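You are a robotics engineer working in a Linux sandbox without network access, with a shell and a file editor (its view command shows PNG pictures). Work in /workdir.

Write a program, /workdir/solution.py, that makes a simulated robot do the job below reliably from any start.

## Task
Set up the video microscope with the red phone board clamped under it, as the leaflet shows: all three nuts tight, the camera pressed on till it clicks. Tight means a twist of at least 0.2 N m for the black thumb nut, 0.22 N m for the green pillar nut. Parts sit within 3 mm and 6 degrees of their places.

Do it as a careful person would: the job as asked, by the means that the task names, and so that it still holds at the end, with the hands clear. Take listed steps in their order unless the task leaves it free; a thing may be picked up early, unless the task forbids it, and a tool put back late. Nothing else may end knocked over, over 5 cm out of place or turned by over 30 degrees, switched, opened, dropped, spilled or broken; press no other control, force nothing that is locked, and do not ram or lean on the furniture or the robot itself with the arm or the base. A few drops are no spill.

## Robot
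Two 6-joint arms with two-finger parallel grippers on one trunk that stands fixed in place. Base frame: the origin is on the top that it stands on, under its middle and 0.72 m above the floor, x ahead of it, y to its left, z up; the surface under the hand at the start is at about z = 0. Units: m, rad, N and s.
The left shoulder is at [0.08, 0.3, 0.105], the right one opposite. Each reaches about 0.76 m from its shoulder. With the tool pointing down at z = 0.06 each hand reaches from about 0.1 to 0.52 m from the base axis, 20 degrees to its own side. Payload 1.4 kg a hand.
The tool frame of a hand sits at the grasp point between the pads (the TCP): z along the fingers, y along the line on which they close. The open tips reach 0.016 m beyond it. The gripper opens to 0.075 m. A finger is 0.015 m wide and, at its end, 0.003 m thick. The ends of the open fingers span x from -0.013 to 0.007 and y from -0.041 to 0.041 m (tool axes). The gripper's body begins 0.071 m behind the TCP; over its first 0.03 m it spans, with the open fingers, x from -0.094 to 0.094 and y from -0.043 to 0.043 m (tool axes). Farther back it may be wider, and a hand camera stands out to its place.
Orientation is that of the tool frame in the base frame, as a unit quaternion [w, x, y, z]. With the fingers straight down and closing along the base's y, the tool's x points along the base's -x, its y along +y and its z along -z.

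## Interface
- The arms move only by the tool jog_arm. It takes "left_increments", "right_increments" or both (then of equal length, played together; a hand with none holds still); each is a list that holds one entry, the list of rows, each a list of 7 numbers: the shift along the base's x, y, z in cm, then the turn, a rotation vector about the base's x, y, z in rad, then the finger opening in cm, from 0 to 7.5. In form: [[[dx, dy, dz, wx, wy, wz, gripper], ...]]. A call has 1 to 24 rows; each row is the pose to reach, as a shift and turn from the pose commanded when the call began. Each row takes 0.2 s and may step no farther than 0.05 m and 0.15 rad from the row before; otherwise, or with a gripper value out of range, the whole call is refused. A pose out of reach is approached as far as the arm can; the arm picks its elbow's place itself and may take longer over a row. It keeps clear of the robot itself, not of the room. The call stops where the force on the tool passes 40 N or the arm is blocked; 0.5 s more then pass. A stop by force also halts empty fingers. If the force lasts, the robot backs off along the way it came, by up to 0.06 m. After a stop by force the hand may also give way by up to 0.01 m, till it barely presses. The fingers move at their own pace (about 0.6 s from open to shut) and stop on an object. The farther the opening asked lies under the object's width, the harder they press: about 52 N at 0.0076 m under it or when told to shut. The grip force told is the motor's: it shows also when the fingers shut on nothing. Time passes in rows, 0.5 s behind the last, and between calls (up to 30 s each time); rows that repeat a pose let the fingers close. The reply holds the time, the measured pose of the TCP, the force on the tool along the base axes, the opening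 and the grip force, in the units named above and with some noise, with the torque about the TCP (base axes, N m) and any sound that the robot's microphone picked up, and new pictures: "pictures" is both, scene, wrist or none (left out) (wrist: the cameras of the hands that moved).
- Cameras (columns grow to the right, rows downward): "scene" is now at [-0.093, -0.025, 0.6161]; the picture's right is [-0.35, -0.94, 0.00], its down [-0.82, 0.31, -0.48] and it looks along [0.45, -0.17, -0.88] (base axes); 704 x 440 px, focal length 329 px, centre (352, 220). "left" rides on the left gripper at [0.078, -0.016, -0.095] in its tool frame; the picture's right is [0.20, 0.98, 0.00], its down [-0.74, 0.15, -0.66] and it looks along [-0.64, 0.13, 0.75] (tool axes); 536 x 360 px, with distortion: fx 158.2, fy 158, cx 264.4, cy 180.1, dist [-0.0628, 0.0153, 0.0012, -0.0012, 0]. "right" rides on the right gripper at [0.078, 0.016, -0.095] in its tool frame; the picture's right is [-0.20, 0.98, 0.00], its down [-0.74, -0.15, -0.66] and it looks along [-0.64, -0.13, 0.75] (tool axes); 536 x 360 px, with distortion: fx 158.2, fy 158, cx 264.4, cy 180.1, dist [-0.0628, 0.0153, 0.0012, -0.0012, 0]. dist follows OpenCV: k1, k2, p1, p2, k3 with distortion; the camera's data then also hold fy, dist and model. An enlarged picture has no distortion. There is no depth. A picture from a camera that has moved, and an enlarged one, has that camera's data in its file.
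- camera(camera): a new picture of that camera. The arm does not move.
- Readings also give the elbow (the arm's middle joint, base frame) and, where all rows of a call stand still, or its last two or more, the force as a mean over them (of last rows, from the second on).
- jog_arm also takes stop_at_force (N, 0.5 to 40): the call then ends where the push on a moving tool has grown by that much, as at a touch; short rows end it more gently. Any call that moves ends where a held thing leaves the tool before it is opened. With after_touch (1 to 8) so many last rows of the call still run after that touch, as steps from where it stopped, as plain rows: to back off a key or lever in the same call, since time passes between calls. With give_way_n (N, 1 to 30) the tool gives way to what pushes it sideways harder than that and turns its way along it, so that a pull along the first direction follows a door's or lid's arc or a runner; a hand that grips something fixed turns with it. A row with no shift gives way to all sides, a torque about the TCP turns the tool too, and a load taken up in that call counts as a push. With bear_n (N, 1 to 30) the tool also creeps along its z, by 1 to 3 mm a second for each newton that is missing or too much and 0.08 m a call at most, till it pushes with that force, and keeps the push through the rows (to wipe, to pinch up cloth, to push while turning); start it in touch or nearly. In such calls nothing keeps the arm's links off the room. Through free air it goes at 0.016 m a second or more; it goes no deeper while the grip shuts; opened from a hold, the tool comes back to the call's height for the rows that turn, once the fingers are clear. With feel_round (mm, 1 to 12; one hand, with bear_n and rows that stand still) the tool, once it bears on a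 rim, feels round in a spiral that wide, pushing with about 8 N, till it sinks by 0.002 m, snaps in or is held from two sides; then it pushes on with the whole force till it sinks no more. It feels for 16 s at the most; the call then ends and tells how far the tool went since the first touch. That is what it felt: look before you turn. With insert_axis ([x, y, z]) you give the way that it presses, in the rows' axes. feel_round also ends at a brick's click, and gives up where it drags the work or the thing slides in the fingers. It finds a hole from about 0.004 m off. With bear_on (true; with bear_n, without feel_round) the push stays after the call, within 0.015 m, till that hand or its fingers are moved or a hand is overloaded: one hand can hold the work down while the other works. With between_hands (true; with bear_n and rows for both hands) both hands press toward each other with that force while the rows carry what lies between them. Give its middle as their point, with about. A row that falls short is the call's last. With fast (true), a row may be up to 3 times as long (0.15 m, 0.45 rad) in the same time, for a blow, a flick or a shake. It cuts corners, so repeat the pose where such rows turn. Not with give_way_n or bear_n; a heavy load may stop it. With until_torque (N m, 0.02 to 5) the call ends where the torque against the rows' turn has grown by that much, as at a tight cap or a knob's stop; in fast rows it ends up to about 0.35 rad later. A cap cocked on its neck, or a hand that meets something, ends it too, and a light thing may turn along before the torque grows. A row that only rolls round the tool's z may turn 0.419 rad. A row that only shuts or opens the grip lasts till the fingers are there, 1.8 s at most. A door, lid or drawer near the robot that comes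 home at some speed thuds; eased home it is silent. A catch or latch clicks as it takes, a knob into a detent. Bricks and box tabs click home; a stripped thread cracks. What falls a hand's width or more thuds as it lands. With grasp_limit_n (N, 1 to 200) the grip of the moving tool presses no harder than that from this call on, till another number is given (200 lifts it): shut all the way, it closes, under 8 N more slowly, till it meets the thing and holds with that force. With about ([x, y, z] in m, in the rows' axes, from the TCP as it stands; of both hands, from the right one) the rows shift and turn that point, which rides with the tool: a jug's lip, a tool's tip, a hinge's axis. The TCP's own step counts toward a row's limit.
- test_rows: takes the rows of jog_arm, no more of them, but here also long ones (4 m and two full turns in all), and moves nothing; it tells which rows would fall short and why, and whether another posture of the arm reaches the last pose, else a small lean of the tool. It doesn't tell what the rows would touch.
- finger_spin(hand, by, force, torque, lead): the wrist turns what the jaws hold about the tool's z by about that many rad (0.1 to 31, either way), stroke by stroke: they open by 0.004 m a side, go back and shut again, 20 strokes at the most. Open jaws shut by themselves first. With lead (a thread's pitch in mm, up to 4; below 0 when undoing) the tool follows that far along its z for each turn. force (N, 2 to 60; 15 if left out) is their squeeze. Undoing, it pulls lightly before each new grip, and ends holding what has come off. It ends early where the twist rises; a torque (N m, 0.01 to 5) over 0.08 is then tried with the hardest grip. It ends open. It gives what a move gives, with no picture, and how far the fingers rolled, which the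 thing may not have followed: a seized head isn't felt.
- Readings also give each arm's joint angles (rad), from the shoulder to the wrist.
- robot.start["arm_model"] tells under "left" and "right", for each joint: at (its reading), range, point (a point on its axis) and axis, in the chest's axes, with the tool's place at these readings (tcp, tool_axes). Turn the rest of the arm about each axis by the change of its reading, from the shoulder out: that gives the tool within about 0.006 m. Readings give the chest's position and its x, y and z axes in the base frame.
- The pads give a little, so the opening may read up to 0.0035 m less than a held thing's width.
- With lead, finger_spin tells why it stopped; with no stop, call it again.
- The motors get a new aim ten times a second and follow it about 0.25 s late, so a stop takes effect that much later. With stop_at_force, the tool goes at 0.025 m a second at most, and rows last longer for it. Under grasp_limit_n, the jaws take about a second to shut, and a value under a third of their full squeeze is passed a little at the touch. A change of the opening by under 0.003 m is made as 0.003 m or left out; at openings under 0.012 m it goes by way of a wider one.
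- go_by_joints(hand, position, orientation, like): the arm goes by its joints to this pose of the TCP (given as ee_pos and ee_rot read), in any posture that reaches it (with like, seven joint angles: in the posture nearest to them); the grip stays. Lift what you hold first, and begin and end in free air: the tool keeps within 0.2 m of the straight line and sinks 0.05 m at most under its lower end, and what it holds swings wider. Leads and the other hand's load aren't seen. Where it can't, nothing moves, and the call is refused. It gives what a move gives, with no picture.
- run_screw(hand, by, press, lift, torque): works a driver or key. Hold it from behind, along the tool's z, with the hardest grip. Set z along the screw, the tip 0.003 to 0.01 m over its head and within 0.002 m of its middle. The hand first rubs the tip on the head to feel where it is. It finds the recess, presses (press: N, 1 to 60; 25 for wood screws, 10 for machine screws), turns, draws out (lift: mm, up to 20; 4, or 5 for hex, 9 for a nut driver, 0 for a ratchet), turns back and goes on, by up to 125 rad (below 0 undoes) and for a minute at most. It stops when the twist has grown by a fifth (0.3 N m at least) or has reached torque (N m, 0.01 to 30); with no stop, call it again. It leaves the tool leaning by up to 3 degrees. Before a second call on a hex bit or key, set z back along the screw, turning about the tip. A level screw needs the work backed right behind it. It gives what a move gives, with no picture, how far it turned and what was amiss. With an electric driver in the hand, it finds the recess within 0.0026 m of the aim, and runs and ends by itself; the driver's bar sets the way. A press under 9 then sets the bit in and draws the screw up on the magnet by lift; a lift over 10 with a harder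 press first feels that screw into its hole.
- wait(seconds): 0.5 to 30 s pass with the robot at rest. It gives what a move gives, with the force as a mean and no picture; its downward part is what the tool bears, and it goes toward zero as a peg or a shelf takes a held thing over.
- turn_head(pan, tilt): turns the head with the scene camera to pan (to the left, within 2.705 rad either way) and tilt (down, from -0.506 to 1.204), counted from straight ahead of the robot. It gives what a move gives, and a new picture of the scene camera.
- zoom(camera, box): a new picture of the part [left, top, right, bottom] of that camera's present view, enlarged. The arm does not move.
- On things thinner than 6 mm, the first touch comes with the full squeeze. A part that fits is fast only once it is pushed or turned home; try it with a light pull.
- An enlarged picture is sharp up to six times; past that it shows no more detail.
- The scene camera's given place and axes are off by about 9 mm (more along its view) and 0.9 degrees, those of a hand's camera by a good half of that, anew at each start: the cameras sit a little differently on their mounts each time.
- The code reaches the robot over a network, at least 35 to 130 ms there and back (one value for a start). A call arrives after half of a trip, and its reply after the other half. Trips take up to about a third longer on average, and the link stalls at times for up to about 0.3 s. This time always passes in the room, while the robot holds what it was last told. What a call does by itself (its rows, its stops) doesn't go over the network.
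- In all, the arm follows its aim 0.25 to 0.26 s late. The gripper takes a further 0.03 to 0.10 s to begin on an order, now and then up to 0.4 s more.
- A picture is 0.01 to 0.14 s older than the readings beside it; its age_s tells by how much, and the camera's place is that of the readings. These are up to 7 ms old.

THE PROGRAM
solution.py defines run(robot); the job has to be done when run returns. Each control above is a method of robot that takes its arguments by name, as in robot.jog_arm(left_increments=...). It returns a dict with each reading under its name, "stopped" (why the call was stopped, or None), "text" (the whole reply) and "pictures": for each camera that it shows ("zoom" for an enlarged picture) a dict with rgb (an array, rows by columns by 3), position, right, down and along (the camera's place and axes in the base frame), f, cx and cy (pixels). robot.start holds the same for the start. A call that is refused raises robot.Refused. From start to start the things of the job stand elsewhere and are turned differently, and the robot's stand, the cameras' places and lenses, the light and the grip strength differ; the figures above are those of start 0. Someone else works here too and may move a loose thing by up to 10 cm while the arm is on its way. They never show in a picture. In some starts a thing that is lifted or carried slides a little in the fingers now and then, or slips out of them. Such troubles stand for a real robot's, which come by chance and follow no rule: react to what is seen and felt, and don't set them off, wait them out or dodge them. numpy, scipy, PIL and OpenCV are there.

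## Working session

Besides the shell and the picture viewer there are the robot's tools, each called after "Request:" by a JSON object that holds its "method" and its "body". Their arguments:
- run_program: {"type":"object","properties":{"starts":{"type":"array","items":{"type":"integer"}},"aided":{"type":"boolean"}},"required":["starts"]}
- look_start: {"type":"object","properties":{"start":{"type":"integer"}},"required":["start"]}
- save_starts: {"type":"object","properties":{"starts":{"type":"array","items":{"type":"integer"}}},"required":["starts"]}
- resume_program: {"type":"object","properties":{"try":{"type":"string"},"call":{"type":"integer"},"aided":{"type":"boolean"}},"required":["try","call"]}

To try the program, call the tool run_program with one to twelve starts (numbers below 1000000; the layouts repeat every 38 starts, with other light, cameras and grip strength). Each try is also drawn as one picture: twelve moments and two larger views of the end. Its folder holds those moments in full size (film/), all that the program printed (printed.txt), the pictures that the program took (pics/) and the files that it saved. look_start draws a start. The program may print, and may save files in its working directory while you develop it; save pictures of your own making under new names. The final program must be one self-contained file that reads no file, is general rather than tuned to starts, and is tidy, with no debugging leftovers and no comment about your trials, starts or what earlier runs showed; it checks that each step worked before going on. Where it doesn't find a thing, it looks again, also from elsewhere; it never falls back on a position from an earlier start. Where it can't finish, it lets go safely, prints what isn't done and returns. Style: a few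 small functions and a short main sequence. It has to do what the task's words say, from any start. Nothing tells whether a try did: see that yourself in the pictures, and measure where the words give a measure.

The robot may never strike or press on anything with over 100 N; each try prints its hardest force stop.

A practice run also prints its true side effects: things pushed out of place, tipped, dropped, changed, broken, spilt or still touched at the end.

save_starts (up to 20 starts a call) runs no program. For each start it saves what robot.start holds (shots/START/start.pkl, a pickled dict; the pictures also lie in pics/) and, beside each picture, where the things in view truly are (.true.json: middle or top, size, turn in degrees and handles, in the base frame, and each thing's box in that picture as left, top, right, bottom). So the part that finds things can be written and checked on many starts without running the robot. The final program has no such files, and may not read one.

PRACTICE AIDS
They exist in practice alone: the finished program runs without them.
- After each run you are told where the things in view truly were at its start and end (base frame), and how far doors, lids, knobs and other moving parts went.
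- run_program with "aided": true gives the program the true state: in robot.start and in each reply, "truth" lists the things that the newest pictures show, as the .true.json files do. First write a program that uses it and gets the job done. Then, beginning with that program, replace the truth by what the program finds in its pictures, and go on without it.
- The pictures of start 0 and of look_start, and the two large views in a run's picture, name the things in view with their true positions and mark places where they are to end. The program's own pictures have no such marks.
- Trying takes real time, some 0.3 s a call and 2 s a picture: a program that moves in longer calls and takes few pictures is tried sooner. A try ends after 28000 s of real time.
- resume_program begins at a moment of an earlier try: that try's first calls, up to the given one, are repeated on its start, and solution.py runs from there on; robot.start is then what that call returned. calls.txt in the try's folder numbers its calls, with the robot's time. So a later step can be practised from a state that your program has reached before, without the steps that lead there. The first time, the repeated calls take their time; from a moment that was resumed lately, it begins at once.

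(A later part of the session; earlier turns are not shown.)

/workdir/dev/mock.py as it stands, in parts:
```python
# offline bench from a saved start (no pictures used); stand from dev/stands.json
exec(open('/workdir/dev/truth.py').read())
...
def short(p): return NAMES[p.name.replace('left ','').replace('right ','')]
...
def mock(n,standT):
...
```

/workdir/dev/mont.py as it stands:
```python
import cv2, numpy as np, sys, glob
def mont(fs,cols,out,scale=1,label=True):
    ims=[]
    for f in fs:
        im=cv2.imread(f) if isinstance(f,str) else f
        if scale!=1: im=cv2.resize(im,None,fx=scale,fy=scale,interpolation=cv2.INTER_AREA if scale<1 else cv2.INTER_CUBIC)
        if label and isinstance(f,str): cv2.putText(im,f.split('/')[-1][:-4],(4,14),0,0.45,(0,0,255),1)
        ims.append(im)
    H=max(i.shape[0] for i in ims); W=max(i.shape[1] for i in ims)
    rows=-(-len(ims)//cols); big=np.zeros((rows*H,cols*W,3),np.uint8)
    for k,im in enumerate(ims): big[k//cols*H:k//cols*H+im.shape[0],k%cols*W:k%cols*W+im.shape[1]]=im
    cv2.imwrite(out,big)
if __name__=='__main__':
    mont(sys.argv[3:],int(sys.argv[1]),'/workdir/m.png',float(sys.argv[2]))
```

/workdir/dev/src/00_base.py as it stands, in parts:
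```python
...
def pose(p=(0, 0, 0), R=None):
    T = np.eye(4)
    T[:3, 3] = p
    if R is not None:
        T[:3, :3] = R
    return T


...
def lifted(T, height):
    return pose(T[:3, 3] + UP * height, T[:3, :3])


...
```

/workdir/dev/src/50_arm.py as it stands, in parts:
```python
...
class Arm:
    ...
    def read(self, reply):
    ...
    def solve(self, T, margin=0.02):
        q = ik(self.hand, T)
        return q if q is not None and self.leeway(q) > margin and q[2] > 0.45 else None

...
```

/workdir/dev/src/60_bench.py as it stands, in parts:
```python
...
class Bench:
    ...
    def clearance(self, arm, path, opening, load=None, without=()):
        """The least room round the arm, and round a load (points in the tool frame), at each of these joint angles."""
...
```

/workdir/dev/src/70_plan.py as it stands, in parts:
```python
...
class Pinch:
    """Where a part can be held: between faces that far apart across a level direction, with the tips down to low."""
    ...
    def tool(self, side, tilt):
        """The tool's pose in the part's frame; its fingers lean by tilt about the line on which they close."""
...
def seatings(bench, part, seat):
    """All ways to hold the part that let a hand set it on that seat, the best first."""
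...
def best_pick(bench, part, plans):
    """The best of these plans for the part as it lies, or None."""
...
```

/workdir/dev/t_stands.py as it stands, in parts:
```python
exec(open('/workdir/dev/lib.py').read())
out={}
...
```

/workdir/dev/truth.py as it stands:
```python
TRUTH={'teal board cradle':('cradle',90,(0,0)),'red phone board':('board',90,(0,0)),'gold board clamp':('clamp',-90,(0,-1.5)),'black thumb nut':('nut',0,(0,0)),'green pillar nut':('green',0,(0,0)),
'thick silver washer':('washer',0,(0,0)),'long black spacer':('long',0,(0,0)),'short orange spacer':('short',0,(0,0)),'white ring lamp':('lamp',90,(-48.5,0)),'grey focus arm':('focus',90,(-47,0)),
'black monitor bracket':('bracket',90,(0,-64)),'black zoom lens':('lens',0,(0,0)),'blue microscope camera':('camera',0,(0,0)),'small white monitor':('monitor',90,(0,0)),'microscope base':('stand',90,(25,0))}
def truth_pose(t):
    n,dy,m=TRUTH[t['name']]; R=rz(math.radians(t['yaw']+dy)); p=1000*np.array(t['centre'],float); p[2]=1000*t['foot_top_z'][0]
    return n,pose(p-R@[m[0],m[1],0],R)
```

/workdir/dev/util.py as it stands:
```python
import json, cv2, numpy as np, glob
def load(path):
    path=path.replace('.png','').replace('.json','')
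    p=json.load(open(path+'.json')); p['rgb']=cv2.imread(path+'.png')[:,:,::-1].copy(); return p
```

```bash
cd /workdir && python3 - <<'E'
import json
s=json.load(open('/workdir/dev/stands.json')); s['1']=[258,-352,0]; json.dump(s,open('/workdir/dev/stands.json','w'))
E
cat > dev/t_plan.py <<'E'
exec(open('/workdir/dev/lib.py').read()); exec(open('/workdir/dev/mock.py').read())
import time
ST=json.load(open('dev/stands.json'))
for n in map(int,sys.argv[1:]):
    x,y,_=ST[str(n)]; b,stand,parts=mock(n,pose((x,y,0))); t0=time.time(); out=[]
    for p in parts:
        plans=seatings(b,p,p.seat); best=best_pick(b,p,plans) if p.found else None
        def d(pl): return f"{pl.arm.hand[0]}{p.pinches.index(pl.pinch)}t{math.degrees(math.asin(-pl.grasp[2,0])):.0f}"+(f"d{pl.drop:.0f}" if pl.drop else '')+f"={pl.cost:.1f}"
        out.append(short(p)+':'+(d(best) if best else f'[NOPICK {d(plans[0])}]' if plans else '[NOSEAT]'))
        p.local=p.seat.T; p.found=True
    print(n,(x,y),f'{time.time()-t0:.0f}s',' '.join(out),flush=True)
E
python3 dev/t_plan.py 0 1 2 3 4 5 6 7 8 9 > /tmp/p1 & python3 dev/t_plan.py 10 11 12 13 14 15 16 17 18 19 > /tmp/p2; wait; cat /tmp/p1 /tmp/p2
```

```text
0 (272.0, -97.0) 6s cradle:[NOSEAT] board:[NOSEAT] clamp:l0t20=0.8 clamp:l0t20=0.7 nut:r0t0=0.2 nut:r0t0=0.4 long:r0t40d72=2.0 lamp:l2t40=1.8 short:r0t30d36=1.6 focus:[NOPICK r0t40=1.0] bracket:r1t-30=3.2 washer:r0t30=2.2 green:[NOPICK r0t30=0.4] lens:r0t40=0.9 camera:r0t20=1.0 monitor:l0t60=1.1
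1 (258, -352) 4s cradle:[NOPICK r0t-30=2.1] board:[NOSEAT] clamp:r0t10=0.7 clamp:r0t0=0.6 nut:l0t40=0.8 nut:r0t0=0.1 long:r0t60d36=1.9 lamp:r0t20d60=1.5 short:r0t20d36=1.3 focus:r0t30=1.1 bracket:[NOSEAT] washer:r0t40=1.9 green:r0t30=0.5 lens:r0t40=0.9 camera:r0t50=1.1 monitor:[NOPICK r5t40=1.8]
2 (281.0, -116.0) 6s cradle:[NOPICK r0t-30=2.1] board:[NOSEAT] clamp:l0t0=0.5 clamp:l1t-20=2.1 nut:[NOPICK r0t0=0.1] nut:r0t30=0.5 long:r0t60d36=1.9 lamp:r0t30d48=1.6 short:[NOPICK r0t30d36=1.3] focus:r0t30=1.1 bracket:r0t-30=2.6 washer:r0t40=0.9 green:r0t30=0.7 lens:r0t50=1.0 camera:r0t30=1.0 monitor:[NOPICK l1t60=0.9]
3 (286.0, -87.0) 5s cradle:[NOPICK r0t-30=2.7] board:[NOSEAT] clamp:r0t0=0.6 clamp:r0t0=0.5 nut:l0t20=0.4 nut:r0t40=0.6 long:r0t60d36=2.0 lamp:r4t20d24=2.3 short:l0t50=2.2 focus:[NOPICK r0t40=1.0] bracket:r0t-30=2.6 washer:[NOPICK r0t40=0.8] green:r0t30=1.7 lens:r0t40=0.9 camera:r0t20=1.0 monitor:[NOPICK l1t60=0.8]
4 (280.0, -133.0) 4s cradle:[NOPICK r0t-30=2.1] board:[NOSEAT] clamp:[NOPICK r0t0=0.5] clamp:l0t30=0.9 nut:l0t0=0.4 nut:l0t30=0.5 long:r0t30d72=2.0 lamp:r0t20d60=1.7 short:[NOPICK r0t30d36=1.3] focus:r0t40=1.0 bracket:r0t-30=3.5 washer:r0t30=1.1 green:r0t30=0.5 lens:r0t20=1.0 camera:r0t20=1.1 monitor:[NOPICK l4t60=1.0]
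5 (180.0, -186.0) 4s cradle:[NOPICK r0t-30=2.0] board:[NOSEAT] clamp:r0t30=1.2 clamp:l0t30=2.0 nut:r0t0=0.2 nut:r0t-30=3.0 long:l0t60d36=1.9 lamp:r0t30d48=1.6 short:r0t20d36=2.0 focus:r0t30=1.2 bracket:[NOPICK l0t50=1.2] washer:l0t40=1.1 green:r0t30=0.6 lens:r0t40=1.0 camera:r0t50=1.1 monitor:l1t60=0.9
6 (279.0, -88.0) 4s cradle:r0t-30=3.8 board:[NOSEAT] clamp:l1t30=1.7 clamp:[NOPICK r0t0=0.5] nut:l0t0=0.3 nut:[NOPICK r0t0=0.3] long:r0t60d36=2.0 lamp:r0t30d48=1.6 short:l0t40d24=1.5 focus:[NOPICK r0t40=1.0] bracket:r0t-30=2.8 washer:l0t40=0.9 green:r0t30=0.7 lens:r0t40=0.9 camera:r0t20=1.0 monitor:[NOPICK l0t60=0.8]
7 (285.0, -194.0) 3s cradle:r0t-30=2.2 board:[NOSEAT] clamp:l1t30=1.7 clamp:r0t0=0.6 nut:r0t20=0.4 nut:l0t40=0.5 long:r0t40d72=1.9 lamp:r0t20d60=1.6 short:r0t20d36=1.3 focus:r0t30=1.0 bracket:[NOPICK l0t60=1.3] washer:r0t-30=3.0 green:r0t30=0.5 lens:r0t40=1.0 camera:r0t30=1.1 monitor:[NOSEAT]
8 (270.0, -77.0) 4s cradle:[NOSEAT] board:[NOSEAT] clamp:l0t30=1.7 clamp:r0t0=0.5 nut:r0t0=0.2 nut:l0t20=0.3 long:l0t60d36=2.0 lamp:r0t30d48=1.6 short:r0t30d36=1.4 focus:r0t30=1.0 bracket:r0t30=1.2 washer:[NOPICK l0t40=0.7] green:r0t40=1.1 lens:r0t40=0.9 camera:r0t20=1.0 monitor:l0t60=1.5
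9 (287.0, -95.0) 4s cradle:r0t-30=3.5 board:[NOSEAT] clamp:l0t0=0.5 clamp:r0t0=1.0 nut:l0t0=0.3 nut:l0t30=0.7 long:r0t40d72=2.1 lamp:r0t30d48=1.7 short:[NOPICK r0t30d36=1.3] focus:r0t30=1.0 bracket:r0t-30=2.7 washer:[NOPICK l0t40=0.8] green:l0t40=0.6 lens:r0t40=0.9 camera:r0t20=1.0 monitor:l1t60=1.1
10 (269.0, -87.0) 4s cradle:[NOSEAT] board:[NOSEAT] clamp:l0t0=0.9 clamp:l0t20=0.9 nut:l0t0=0.3 nut:r0t0=0.3 long:r0t60d36=2.0 lamp:r0t30d48=1.7 short:r0t30d36=1.4 focus:[NOPICK r0t40=1.0] bracket:r0t-30=2.7 washer:l0t40=1.2 green:r0t40=0.9 lens:l0t40=0.9 camera:r0t50=1.1 monitor:[NOPICK l0t60=0.7]
11 (271.0, 7.0) 5s cradle:[NOSEAT] board:[NOSEAT] clamp:l0t0=0.5 clamp:r0t0=0.5 nut:l0t20=0.6 nut:l0t20=0.4 long:l0t40d72=2.0 lamp:[NOPICK l0t60d12=1.5] short:l0t40d24=1.7 focus:l1t40=2.8 bracket:[NOPICK l1t40=0.9] washer:r0t-30=2.5 green:r0t30=0.5 lens:l0t40=1.0 camera:l0t30=1.1 monitor:[NOPICK l0t50=0.6]
12 (277.0, 16.0) 5s cradle:[NOSEAT] board:[NOSEAT] clamp:l0t0=0.5 clamp:[NOPICK r0t0=0.5] nut:r0t30=0.7 nut:l0t10=0.2 long:r0t60d36=2.0 lamp:l3t30=3.1 short:l0t30d36=1.7 focus:[NOPICK l0t40=1.0] bracket:[NOPICK l1t40=0.9] washer:l0t40=1.2 green:l0t40=0.6 lens:r0t40=0.9 camera:r0t30=1.0 monitor:[NOPICK l0t50=0.6]
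13 (251.0, -80.0) 4s cradle:[NOSEAT] board:[NOSEAT] clamp:l0t10=0.6 clamp:l0t20=1.1 nut:l0t0=0.4 nut:l0t20=0.4 long:r0t40d72=2.0 lamp:r3t-20=3.0 short:r0t30d36=1.5 focus:r0t30=1.1 bracket:r0t30=1.2 washer:l0t40=0.8 green:r0t30=0.6 lens:l0t40=0.9 camera:r0t20=1.0 monitor:l0t60=0.8
14 (258.0, -88.0) 5s cradle:[NOSEAT] board:[NOSEAT] clamp:l1t30=1.6 clamp:r0t0=0.6 nut:l0t40=0.8 nut:l0t20=0.3 long:r0t40d72=2.1 lamp:r0t30d48=1.6 short:[NOPICK r0t30d36=1.4] focus:r0t30=1.1 bracket:r0t30=1.2 washer:l0t40=0.8 green:[NOPICK r0t30=0.4] lens:r0t20=0.9 camera:r0t20=1.0 monitor:l0t60=1.0
15 (291.0, 13.0) 5s cradle:[NOSEAT] board:[NOSEAT] clamp:[NOPICK l0t0=0.5] clamp:l0t0=0.8 nut:l0t10=0.5 nut:l0t20=0.3 long:[NOPICK l0t60d36=1.8] lamp:r0t40d48=2.0 short:l0t40d24=1.5 focus:r0t40=1.2 bracket:r1t40=1.1 washer:l0t40=0.8 green:l0t30=0.5 lens:r0t40=1.0 camera:r0t30=1.1 monitor:l0t50=1.0
16 (285.0, 105.0) 4s cradle:[NOPICK l0t-30=2.2] board:[NOSEAT] clamp:l0t0=0.5 clamp:l0t0=0.6 nut:l0t0=0.3 nut:l0t0=0.2 long:l1t-30d60=3.0 lamp:l0t30d48=1.7 short:[NOPICK l0t30d36=1.3] focus:r5t40=2.0 bracket:r1t40=1.5 washer:[NOPICK r0t40=0.8] green:r0t40=0.6 lens:l0t40=1.0 camera:l0t20=1.0 monitor:l3t40=0.9
17 (265.0, -86.0) 4s cradle:[NOPICK r0t-30=3.0] board:[NOSEAT] clamp:r0t0=0.6 clamp:r1t30=1.5 nut:l0t30=0.5 nut:l0t20=0.3 long:r0t40d72=2.1 lamp:r0t40d48=2.0 short:r0t40d24=1.6 focus:r0t40=1.6 bracket:[NOPICK r1t50=1.1] washer:l0t40=0.7 green:r0t30=0.5 lens:r0t40=0.9 camera:r0t20=1.0 monitor:[NOPICK l0t60=0.7]
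18 (278.0, -104.0) 4s cradle:[NOPICK r0t-30=2.3] board:[NOSEAT] clamp:l0t0=0.5 clamp:l0t20=0.9 nut:l0t20=0.4 nut:l0t30=0.4 long:r0t40d72=2.1 lamp:r0t30d48=1.6 short:r0t30d36=1.5 focus:r0t40=1.0 bracket:[NOPICK r0t40=1.2] washer:l0t40=0.8 green:l0t40=0.6 lens:r0t20=1.0 camera:r0t20=1.0 monitor:l4t60=2.2
19 (277.0, 113.0) 4s cradle:l0t-30=3.0 board:[NOSEAT] clamp:l0t0=0.6 clamp:l0t0=0.5 nut:l0t0=0.2 nut:l0t20=0.4 long:l0t40d72=2.0 lamp:l0t30d48=1.6 short:l0t30d36=1.5 focus:[NOPICK l0t40=1.0] bracket:[NOPICK l1t40=0.9] washer:r0t40=0.8 green:l0t40=0.7 lens:l0t40=0.9 camera:l0t20=1.0 monitor:[NOPICK r0t50=0.6]
```

```bash
cd /workdir && cat > /tmp/a.py <<'E'
exec(open('/workdir/dev/lib.py').read()); exec(open('/workdir/dev/mock.py').read())
b,stand,parts=mock(1,pose((258,-352,0)))
def top(arm,T):
    zs=[z for z in range(-60,120,2) if arm.solve(lifted(T,z),0.015) is not None]
    return max(zs) if zs else None
br=parts[10]; mo=parts[14]
for p in parts: p.local=p.seat.T; p.found=True
for sx,sy in ((258,-352),(270,-300),(270,-250),(285,-194),(280,-133)):
    stand.local=pose((sx,sy,0))
    for p in parts: p.local=p.seat.T
    for p,pin in ((br,br.pinches[0]),(br,Pinch(20.8,2,24,0,(0,-120))),(mo,mo.pinches[3]),(mo,mo.pinches[4]),(mo,mo.pinches[5])):
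        res=[]
        for arm in b.arms:
            for side in (1,-1):
                for t in (-50,-40,-30,-20,30,40,50,60,70,80):
                    T=p.seat.T@pin.tool(side,math.radians(t)); z=top(arm,lifted(T,p.seat.entry))
                    if z is not None and z>-12:
                        q=arm.solve(T,0); c=b.clearance(arm,[q],pin.width+8,without=parts[parts.index(p):])[0] if q is not None else -99
                        res.append(f'{arm.hand[0]}{side:+d}t{t}:{z}({c:.0f})')
        print((sx,sy),short(p),pin.at,' '.join(res))
E
python3 /tmp/a.py
```

```text
Traceback (most recent call last):
  File "/tmp/a.py", line 11, in <module>
    for p,pin in ((br,br.pinches[0]),(br,Pinch(20.8,2,24,0,(0,-120))),(mo,mo.pinches[3]),(mo,mo.pinches[4]),(mo,mo.pinches[5])):
                                                                          ~~~~~~~~~~^^^
IndexError: list index out of range
```

```bash
cd /workdir && sed -i 's/br=parts\[10\]; mo=parts\[14\]/br=parts[10]; mo=parts[15]/' /tmp/a.py && python3 /tmp/a.py
```

```text
(258, -352) bracket (0.0, 0.0) l-1t80:4(2)
(258, -352) bracket (0, -120) r+1t-50:66(-27) r+1t-40:46(-16) r+1t-30:26(-13) r+1t-20:4(-1) r-1t30:12(-2) r-1t40:32(-11) r-1t50:54(-21) r-1t60:74(-23) r-1t70:94(-25) r-1t80:118(-35)
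(258, -352) monitor (0, 0) r+1t-50:28(-15) r+1t-40:20(-6) r+1t-30:8(2) r+1t-20:-6(5) r-1t30:0(5) r-1t40:12(5) r-1t50:20(5) r-1t60:22(-0) r-1t70:10(-4)
(258, -352) monitor (0, 35) r+1t-50:-6(-6) r+1t-40:-6(-6) r+1t-30:-10(-1)
(258, -352) monitor (0, -35) r+1t-50:66(-20) r+1t-40:46(-12) r+1t-30:26(1) r+1t-20:4(5) r-1t30:12(5) r-1t40:32(2) r-1t50:54(-17) r-1t60:74(-21) r-1t70:94(-25) r-1t80:114(-29)
(270, -300) bracket (0.0, 0.0) l-1t70:6(2) l-1t80:78(2)
(270, -300) bracket (0, -120) r+1t-50:12(-27) r+1t-40:8(-16) r+1t-30:0(-13) r-1t30:-10(-2) r-1t40:-2(-11) r-1t50:2(-21) r-1t60:-4(-23)
(270, -300) monitor (0, 0) 
(270, -300) monitor (0, 35) l-1t80:-4(-6)
(270, -300) monitor (0, -35) r+1t-50:12(-20) r+1t-40:8(-12) r+1t-30:0(1) r-1t30:-10(5) r-1t40:-2(2) r-1t50:2(-17) r-1t60:-4(-21)
(270, -250) bracket (0.0, 0.0) l-1t60:-2(2) l-1t70:70(2) l-1t80:118(2)
(270, -250) bracket (0, -120) 
(270, -250) monitor (0, 0) l-1t80:24(-12)
(270, -250) monitor (0, 35) l-1t70:6(0) l-1t80:78(-6)
(270, -250) monitor (0, -35) 
(285, -194) bracket (0.0, 0.0) l-1t60:44(2) l-1t70:108(2) l-1t80:118(2) r-1t-50:-2(2) r-1t-40:-4(2) r-1t-30:-10(2)
(285, -194) bracket (0, -120) l-1t80:42(-35)
(285, -194) monitor (0, 0) l-1t70:22(-4) l-1t80:92(-12)
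(285, -194) monitor (0, 35) l-1t60:-8(5) l-1t70:64(0) l-1t80:118(-6)
(285, -194) monitor (0, -35) l-1t80:44(-29)
(280, -133) bracket (0.0, 0.0) l-1t50:38(2) l-1t60:94(2) l-1t70:118(2) l-1t80:118(2) r+1t30:4(2) r+1t40:24(2) r+1t50:42(2) r+1t60:60(2) r+1t70:78(2) r+1t80:90(2) r-1t-50:58(2) r-1t-40:40(2) r-1t-30:20(2) r-1t-20:0(2)
(280, -133) bracket (0, -120) l-1t70:58(-25) l-1t80:118(-35)
(280, -133) monitor (0, 0) l-1t60:26(-0) l-1t70:92(-4) l-1t80:118(-12)
(280, -133) monitor (0, 35) l-1t50:-6(5) l-1t60:58(5) l-1t70:118(0) l-1t80:118(-6) r+1t40:-4(5) r+1t50:-2(5) r+1t60:-8(5) r-1t-50:10(1) r-1t-40:6(2) r-1t-30:-2(5)
(280, -133) monitor (0, -35) l-1t70:58(-25) l-1t80:118(-29)
```

```bash
cd /workdir && ls dev dev/src dev/exp runs && wc -l dev/src/*.py
```

```text
dev:
build.py
exp
kin0.py
lib.py
mock.py
mont.py
shapes_par.py
src
stand_fit.pkl
stands.json
t_find.py
t_fing.py
t_fing2.py
t_kin.py
t_parts.py
t_plan.py
t_stand.py
t_stands.py
truth.py
util.py

dev/exp:
arm0.py
e10.py
e12.py

dev/src:
00_base.py
10_solid.py
15_models.py
20_vision.py
25_search.py
30_kin.py
40_belief.py
50_arm.py
60_bench.py
70_plan.py

runs:
001_start0
003_start0
004_start0
005_start0
006_start0
007_start0
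008_start0
009_start0
010_start0
011_start0
012_start1
013_start1
   96 dev/src/00_base.py
  116 dev/src/10_solid.py
  113 dev/src/15_models.py
  163 dev/src/20_vision.py
  109 dev/src/25_search.py
   49 dev/src/30_kin.py
   87 dev/src/40_belief.py
  196 dev/src/50_arm.py
  161 dev/src/60_bench.py
  148 dev/src/70_plan.py
 1238 total
```

```bash
cd /workdir && cat dev/src/00_base.py dev/src/10_solid.py dev/src/15_models.py
```

```text
"""Sets up the video microscope as its leaflet shows.

Every part has a small solid model. Its place is found by fitting that model's edges to enlarged pictures, both
where it lies and in the fingers, and it is then steered onto its seat relative to the stand seen in the same view.
Lengths are in mm, angles in rad; poses are 4 x 4 matrices in the base frame.
"""
import math
from dataclasses import dataclass, replace
from functools import lru_cache
from itertools import product

import cv2
import numpy as np
from scipy import ndimage
from scipy.sparse.csgraph import dijkstra
from scipy.spatial.transform import Rotation

PI = math.pi
UP = np.array([0.0, 0.0, 1.0])


class Trouble(Exception):
    """A step did not work out."""


# ---------------------------------------------------------------- poses

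def rx(a):
    c, s = math.cos(a), math.sin(a)
    return np.array([[1, 0, 0], [0, c, -s], [0, s, c]])


def ry(a):
    c, s = math.cos(a), math.sin(a)
    return np.array([[c, 0, s], [0, 1, 0], [-s, 0, c]])


def rz(a):
    c, s = math.cos(a), math.sin(a)
    return np.array([[c, -s, 0], [s, c, 0], [0, 0, 1]])


def rot(vector):
    return cv2.Rodrigues(np.array(vector, float))[0]


def rotvec(R):
    return Rotation.from_matrix(R).as_rotvec()


def pose(p=(0, 0, 0), R=None):
    T = np.eye(4)
    T[:3, 3] = p
    if R is not None:
        T[:3, :3] = R
    return T


def inv(T):
    return pose(-T[:3, :3].T @ T[:3, 3], T[:3, :3].T)


def apply(T, points):
    return np.asarray(points) @ T[:3, :3].T + T[:3, 3]


def moved(T, d):
    """T shifted by d[:3] and turned about its own origin by d[3:], both in the axes that T is given in."""
    return pose(T[:3, 3] + d[:3], rot(d[3:]) @ T[:3, :3])


def gap(A, B):
    """The move that takes A to B."""
    return np.r_[B[:3, 3] - A[:3, 3], rotvec(B[:3, :3] @ A[:3, :3].T)]


def lifted(T, height):
    return pose(T[:3, 3] + UP * height, T[:3, :3])


def yaw_of(T):
    return math.atan2(T[1, 0] - T[0, 1], T[0, 0] + T[1, 1])


def norm(v):
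    return float(np.linalg.norm(v))


def unit(v):
    return v / np.maximum(np.linalg.norm(v, axis=-1, keepdims=True), 1e-9)


def dots(a, b):
    return np.einsum('...i,...i->...', a, b)


# ---------------------------------------------------------------- solids

def rect(x0, x1, y0, y1, radius=0.0):
    """A rectangle's outline, anticlockwise, with corners of that radius."""
    x0, x1 = sorted((x0, x1))
    y0, y1 = sorted((y0, y1))
    arc = np.linspace(0, PI / 2, 5 if radius > 3 else 4 if radius else 1)
    corners = (x1 - radius, y1 - radius), (x0 + radius, y1 - radius), (x0 + radius, y0 + radius), (x1 - radius, y0 + radius)
    return np.array([(x + radius * math.cos(a + k * PI / 2), y + radius * math.sin(a + k * PI / 2))
                     for k, (x, y) in enumerate(corners) for a in arc])


def square(side, radius=0.0, x=0.0):
    return rect(x - side / 2, x + side / 2, -side / 2, side / 2, radius)


def disc(radius, x=0.0, y=0.0):
    count = 16 if radius < 6 else 32
    a = np.arange(count) * 2 * PI / count
    return np.c_[np.cos(a), np.sin(a)] * radius * (1 + (PI / count) ** 2 / 3) + (x, y)


class Solid:
    """A convex block between two heights, with holes (outline, floor height) going down from its top."""

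    def __init__(self, outline, z0, z1, colour, top=None, holes=(), fillet=0.0, at=None, edges=True):
        self.at = np.eye(4) if at is None else at
        self.colour, self.fillet, self.rims = np.array(colour, float), fillet, []
        self.corners, self.planes = self.block(outline, outline if top is None else top, z0, z1, 1)
        self.holes = [self.block(hole, hole, floor, z1, -1, floor <= z0)[1] for hole, floor in holes]
        self.middle = (self.corners.max(0) + self.corners.min(0)) / 2
        self.radius = np.linalg.norm(self.corners - self.middle, axis=1).max()
        if not edges:
            self.rims = []

    def block(self, lower, upper, z0, z1, sign, through=True):
        """Corners and planes of the block (sign 1) or of a hole (-1); its edges are added to self.rims."""
        lo, hi = (apply(self.at, np.c_[outline, np.full(len(outline), z)]) for outline, z in ((lower, z0), (upper, z1)))
        lo_next, hi_next = np.roll(lo, -1, 0), np.roll(hi, -1, 0)
        sides = unit(np.cross(hi_next - lo, hi - lo_next))
        up = np.tile(self.at[:3, 2], (len(lo), 1))
        self.rims.append((hi, hi_next, up, sign * sides))
        if through:
            self.rims.append((lo, lo_next, -up, sign * sides))
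        if sign > 0:
            self.rims.append((lo, hi, sides, np.roll(sides, 1, 0)))
        normals = np.r_[sides, up[:1], -up[:1]]
        extra = 0.01 * (sign < 0)
        return np.r_[lo, hi], (normals, np.r_[dots(sides, lo + hi_next) / 2, up[0] @ hi[0] + extra, extra - up[0] @ lo[0]])

    def hit(self, origin, rays):
        """Depth, surface normal and whether that is inside a hole, for rays from one origin."""
        def span(planes):
            normals, offsets = planes
            slope = rays @ normals.T
            t = (offsets - normals @ origin) / np.where(np.abs(slope) < 1e-9, 1e-9, slope)
            enter, leave = np.where(slope < 0, t, -np.inf), np.where(slope >= 0, t, np.inf)
            return enter.max(1), leave.min(1), normals[enter.argmax(1)], normals[leave.argmin(1)]

        near, far, normal, _ = span(self.planes)
        inner = np.zeros(len(rays), bool)
        for hole in self.holes:
            enter, leave, _, wall = span(hole)
            inside = (enter <= near) & (near < leave)
            near, normal, inner = np.where(inside, leave, near), np.where(inside[:, None], -wall, normal), inner | inside
        return np.where((near < far) & (near > 0), near, np.inf), normal, inner


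class Shape:
    """A thing made of solids, with points spread along all their edges."""

    def __init__(self, solids, spacing=1.2):
        self.solids = solids
        self.corners = np.concatenate([s.corners for s in solids])
        self.lo, self.hi = self.corners.min(0), self.corners.max(0)
        self.middle, self.radius = (self.lo + self.hi) / 2, norm(self.hi - self.lo) / 2
        self.centres, self.radii = np.array([s.middle for s in solids]), np.array([s.radius for s in solids])
        self.normals, self.offsets = (np.concatenate(column) for column in zip(*[s.planes for s in solids]))
        self.starts = np.cumsum([0] + [len(s.planes[1]) for s in solids[:-1]])
        rims = [(*rim, np.full(len(rim[0]), s.fillet)) for s in solids for rim in s.rims]
        if rims:
            a, b, n1, n2, fillet = (np.concatenate(column) for column in zip(*rims))
            length = np.linalg.norm(b - a, axis=1)
            count = np.clip(length / spacing + 0.637, 1, 48).astype(int)
            edge = np.repeat(np.arange(len(a)), count)
            share = (np.arange(len(edge)) - np.repeat(np.cumsum(count) - count, count) + 0.5) / count[edge]
            self.points = a[edge] + (b - a)[edge] * share[:, None]
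            self.along, self.n1, self.n2 = unit(b - a)[edge], n1[edge], n2[edge]
            self.fillet, self.length = fillet[edge], (length / count)[edge]

    def distance(self, points):
        """How far the points are from it at least; its holes count as filled."""
        return np.maximum.reduceat(points @ self.normals.T - self.offsets, self.starts, axis=1).min(1)


TABLE_COLOUR = np.array([125.0, 158.0, 143.0])


def cast(scene, origin, rays):
    """Depth, rough colour and index in the scene (a list of (shape, pose); -1 is the table) that the rays meet."""
    depth, colour = np.full(len(rays), np.inf), np.tile(TABLE_COLOUR, (len(rays), 1))
    owner = np.full(len(rays), -1)
    for index, (shape, T) in enumerate(scene):
        o, d = (origin - T[:3, 3]) @ T[:3, :3], rays @ T[:3, :3]
        toward = shape.centres - o
        near = (d @ toward.T) ** 2 > dots(toward, toward) - shape.radii ** 2
        for k in np.flatnonzero(near.any(0)):
            rows = np.flatnonzero(near[:, k])
            t, normal, inner = shape.solids[k].hit(o, d[rows])
            first = t < depth[rows]
            shade = (0.58 + 0.42 * (normal[first] @ T[2, :3])) * np.where(inner[first], 0.6, 1)
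            rows = rows[first]
            depth[rows], colour[rows], owner[rows] = t[first], shape.solids[k].colour * shade[:, None], index
    return depth, colour, owner


# ---------------------------------------------------------------- the kit

WHITE, BLACK, STEEL, GREY = (228, 230, 230), (62, 62, 68), (185, 188, 194), (118, 125, 145)
TEAL, RED, GOLD, ORANGE = (50, 160, 175), (170, 55, 60), (195, 160, 55), (210, 110, 55)
GREEN, BLUE, YELLOW, BRIGHT = (40, 140, 72), (35, 85, 190), (235, 215, 95), (250, 255, 255)
PILLAR_X, PILLAR_TOP, STUD_Y, STUD_TOP = 83.0, 198.0, 66.0, 45.5


def corner_guides(inner, outer, start, z0, z1, colour):
    """The four L-shaped guides round a seat."""
    legs = (inner[0], outer[0], start[1], outer[1]), (start[0], outer[0], inner[1], outer[1])
    return [Solid(rect(sx * x0, sx * x1, sy * y0, sy * y1), z0, z1, colour, fillet=0.3)
            for sx in (1, -1) for sy in (1, -1) for x0, x1, y0, y1 in legs]


def pin(radius, x, y, z0, z1, edges):
    return [Solid(disc(radius, x, y), z0, z1 - 1.2, STEEL, edges=edges),
            Solid(disc(radius, x, y), z1 - 1.2, z1, STEEL, top=disc(radius - 1, x, y), edges=edges)]


def sleeve(height, colour):
    return Solid(square(30, 2), 0, height, colour, holes=[(square(20.5), 0)], fillet=0.1)


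def nut(radius, hub, bore, colour):
    return Shape([Solid(disc(radius), 5, 15, colour, holes=[(disc(bore), 0)], fillet=0.3), Solid(disc(hub), 0, 5, colour)])


def stand_shape():
    """Its origin is on the table under the middle of the board's seat, and x points at the pillar."""
    solids = [Solid(rect(-55, 105, -100, 100, 10), 0, 15, WHITE, fillet=1.5),
              *corner_guides((29, 52.8), (31.4, 55.4), (16.6, 40.5), 15, 20, BLACK),
              Solid(square(20, 0, PILLAR_X), 15, 171, (235, 238, 242)),
              Solid(square(20, 0, PILLAR_X), 171, 176, (200, 203, 210), top=square(14, 0, PILLAR_X)),
              *pin(4, PILLAR_X, 0, 176, PILLAR_TOP, True)]
    for side in (1, -1):
        solids += [Solid(rect(-10, 10, 57.1 * side, 90 * side), 15, 22, BLACK, fillet=0.3),
                   *pin(3, 0, STUD_Y * side, 22, STUD_TOP, False), *pin(2.5, 0, 83 * side, 22, 31, False)]
    return Shape(solids)


STAND = stand_shape()
CRADLE = Shape([Solid(rect(-28, 28, -52, 52, 3), 0, 4, TEAL, fillet=0.3),
                *corner_guides((20.5, 46.5), (23.5, 49.5), (13.2, 39.2), 4, 7, TEAL)])
BOARD = Shape([Solid(rect(-20, 20, -46, 46, 1.5), 0, 3, RED, fillet=0.2), Solid(rect(-14.3, 15.3, 12, 35.8), 3, 4, STEEL),
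               Solid(rect(2.7, 15.4, -12, 6.75), 3, 4, STEEL), Solid(rect(-12.9, 1.4, -30.2, -16), 3, 3.8, BLACK)])
CLAMP = Shape([Solid(rect(-10, 10, -26, 23), 0, 8, GOLD, holes=[(disc(3.3), 0), (disc(2.9, 0, 17), 0)], fillet=0.3)])
THUMB_NUT, PILLAR_NUT = nut(13.1, 8, 3.3, BLACK), nut(17.1, 11, 4.3, GREEN)
LONG_SPACER, SHORT_SPACER = Shape([sleeve(55, BLACK)]), Shape([sleeve(20, ORANGE)])
WASHER = Shape([Solid(disc(16), 0, 5, (195, 198, 208), holes=[(disc(4.6), 0)], fillet=0.3)])
LAMP = Shape([sleeve(22, WHITE), Solid(rect(-56, -15, -8, 8), 0, 12, WHITE, fillet=0.8),
              Solid(disc(29, -PILLAR_X), 0, 16, WHITE, holes=[(disc(18.9, -PILLAR_X), 0)], fillet=0.5),
              Solid(disc(26.9, -PILLAR_X), 16, 16.2, YELLOW, holes=[(disc(20.9, -PILLAR_X), 16)])])
FOCUS_ARM = Shape([sleeve(40, GREY), Solid(rect(-42, -15, -13, 13), 0, 40, GREY, fillet=1.5),
                   Solid(rect(-60, -42, -9, 9), 0, 18, GREY, fillet=0.5),
                   Solid(disc(26, -PILLAR_X), 0, 18, GREY, holes=[(disc(18.4, -PILLAR_X), 0)], fillet=0.1),
                   Solid(disc(12), -25, 25, BLACK, at=pose((-29, 0, 22), rx(PI / 2)))])
BRACKET = Shape([sleeve(24, BLACK), Solid(rect(-8, 8, -26, -15), 0, 24, BLACK, fillet=0.5),
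                 Solid(rect(-10.4, 10.4, -143, -26), 0, 24, BLACK, holes=[(rect(-7.6, 7.6, -140, -28.6), 5)], fillet=0.3)])
LENS = Shape([Solid(disc(18), 0, 35, BLACK), Solid(disc(22), 35, 66.8, BLACK), Solid(disc(22), 66.8, 69.4, BRIGHT),
              Solid(disc(22), 69.4, 75.5, BLACK, fillet=0.3), Solid(disc(12.4), 75.5, 84, BLACK),
              Solid(disc(12.4), 84, 86, STEEL, top=disc(9.7)), Solid(disc(9), 86, 86.1, (45, 55, 125))])
CAMERA = Shape([Solid(disc(22), 0, 26.1, BLUE), Solid(disc(22), 26.1, 27.6, BRIGHT), Solid(disc(22), 27.6, 36, BLUE),
                Solid(disc(22), 36, 40, BLUE, top=disc(19)), Solid(disc(12), 40, 40.1, (80, 80, 88))])
MONITOR = Shape([Solid(rect(-7, 7, -55, 55), 0, 78, WHITE, fillet=2), Solid(rect(-7.2, -7, -48.8, 48.8), 23.9, 73.7, (55, 65, 62))])
HOLDER = Shape([Solid(rect(-18, 18, -40, 40, 2), 0, 4, BLACK, fillet=0.4),
                *[Solid(rect(7.7 * side, 11 * side, -35, 35), 4, 17, BLACK, fillet=0.4) for side in (1, -1)]])


# ---------------------------------------------------------------- the robot's own shape

FINGER = np.array([[-62, -95, 3.5, 30], [-45, -59.5, 3, 21.9], [-10.9, -27.8, 0.4, 7.8], [16, -5.3, 0, 3.2]])
FINGER_EDGE, TIP = 7.0, 16.0        # FINGER's rows: z, least x, inner and outer face; its other edge is straight


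@lru_cache(maxsize=64)
def fingers(opening, grown=0.0):
    """The two fingers in the tool frame."""
    solids = []
    for side in (1, -1):
        levels = [rect(x - grown, FINGER_EDGE + grown, side * (opening / 2 + inner), side * (opening / 2 + outer + grown))
                  for _, x, inner, outer in FINGER]
        solids += [Solid(levels[k], FINGER[k, 0], FINGER[k + 1, 0] + grown * (k == 2), (50, 50, 54), top=levels[k + 1],
                         fillet=0.8, edges=k > 0 and not grown) for k in range(3)]
    return Shape(solids)


def bar(radius, z0, z1, x=0.0, y=0.0, at=None):
    return Solid(square(2 * radius, radius / 2) + (x, y), z0, z1, BLACK, at=at, edges=False)


PALM = Shape([Solid(rect(-99, 9, -48, 48), -112, -60, BLACK, edges=False), bar(33, -170, -112, -44), bar(44, -255, -165, -44),
              Solid(rect(9, 100, -28, 28), -122, -97, BLACK, edges=False)])
UPPER_LINK, FORE_LINK = Shape([bar(36, -32, 190), bar(50, 190, 305)]), Shape([bar(36, -25, 285, -55)])
FOOT = Shape([bar(40, 0, 135), Solid(rect(-37, 37, -101, 101), 0, 8, BLACK, edges=False)])
MAST = Shape([bar(54, 0, 15), bar(38, 15, 70), bar(24, 50, 560, at=pose(R=ry(-0.31)))]), pose((14, 0, 0))


@lru_cache(maxsize=64)
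def hand_balls(opening):
    """Balls (x, y, z, radius) that fill the gripper and its camera, in the tool frame."""
    balls = []
    for z in (14.4, 9, 2, -6, -15, -25, -37, -50):
        x, inner, outer = (np.interp(z, FINGER[:, 0], FINGER[:, k]) for k in (1, 2, 3))
        r = (outer - inner) / 2
        balls += [(u, side * (opening / 2 + inner + r), z, r) for side in (1, -1)
                  for u in np.linspace(x + r, FINGER_EDGE - r, 3 if z > 0 else 5)]
    balls += [(x, y, -77, 15) for x in np.linspace(-82, -8, 5) for y in (-30, -10, 10, 30)]
    balls += [(x, side * (opening / 2 + 16), -64, 12) for x in (-83, -44, -5) for side in (1, -1)]
    balls += [(-44, 0, -112, 32), (-44, 0, -145, 32), (-82, 0, -102, 14), (-44, 0, -180, 44)]
    return np.array(balls + [(85, 16, -104, 19), (85, -16, -104, 19), (58, 0, -110, 17), (26, 0, -110, 14)])
```

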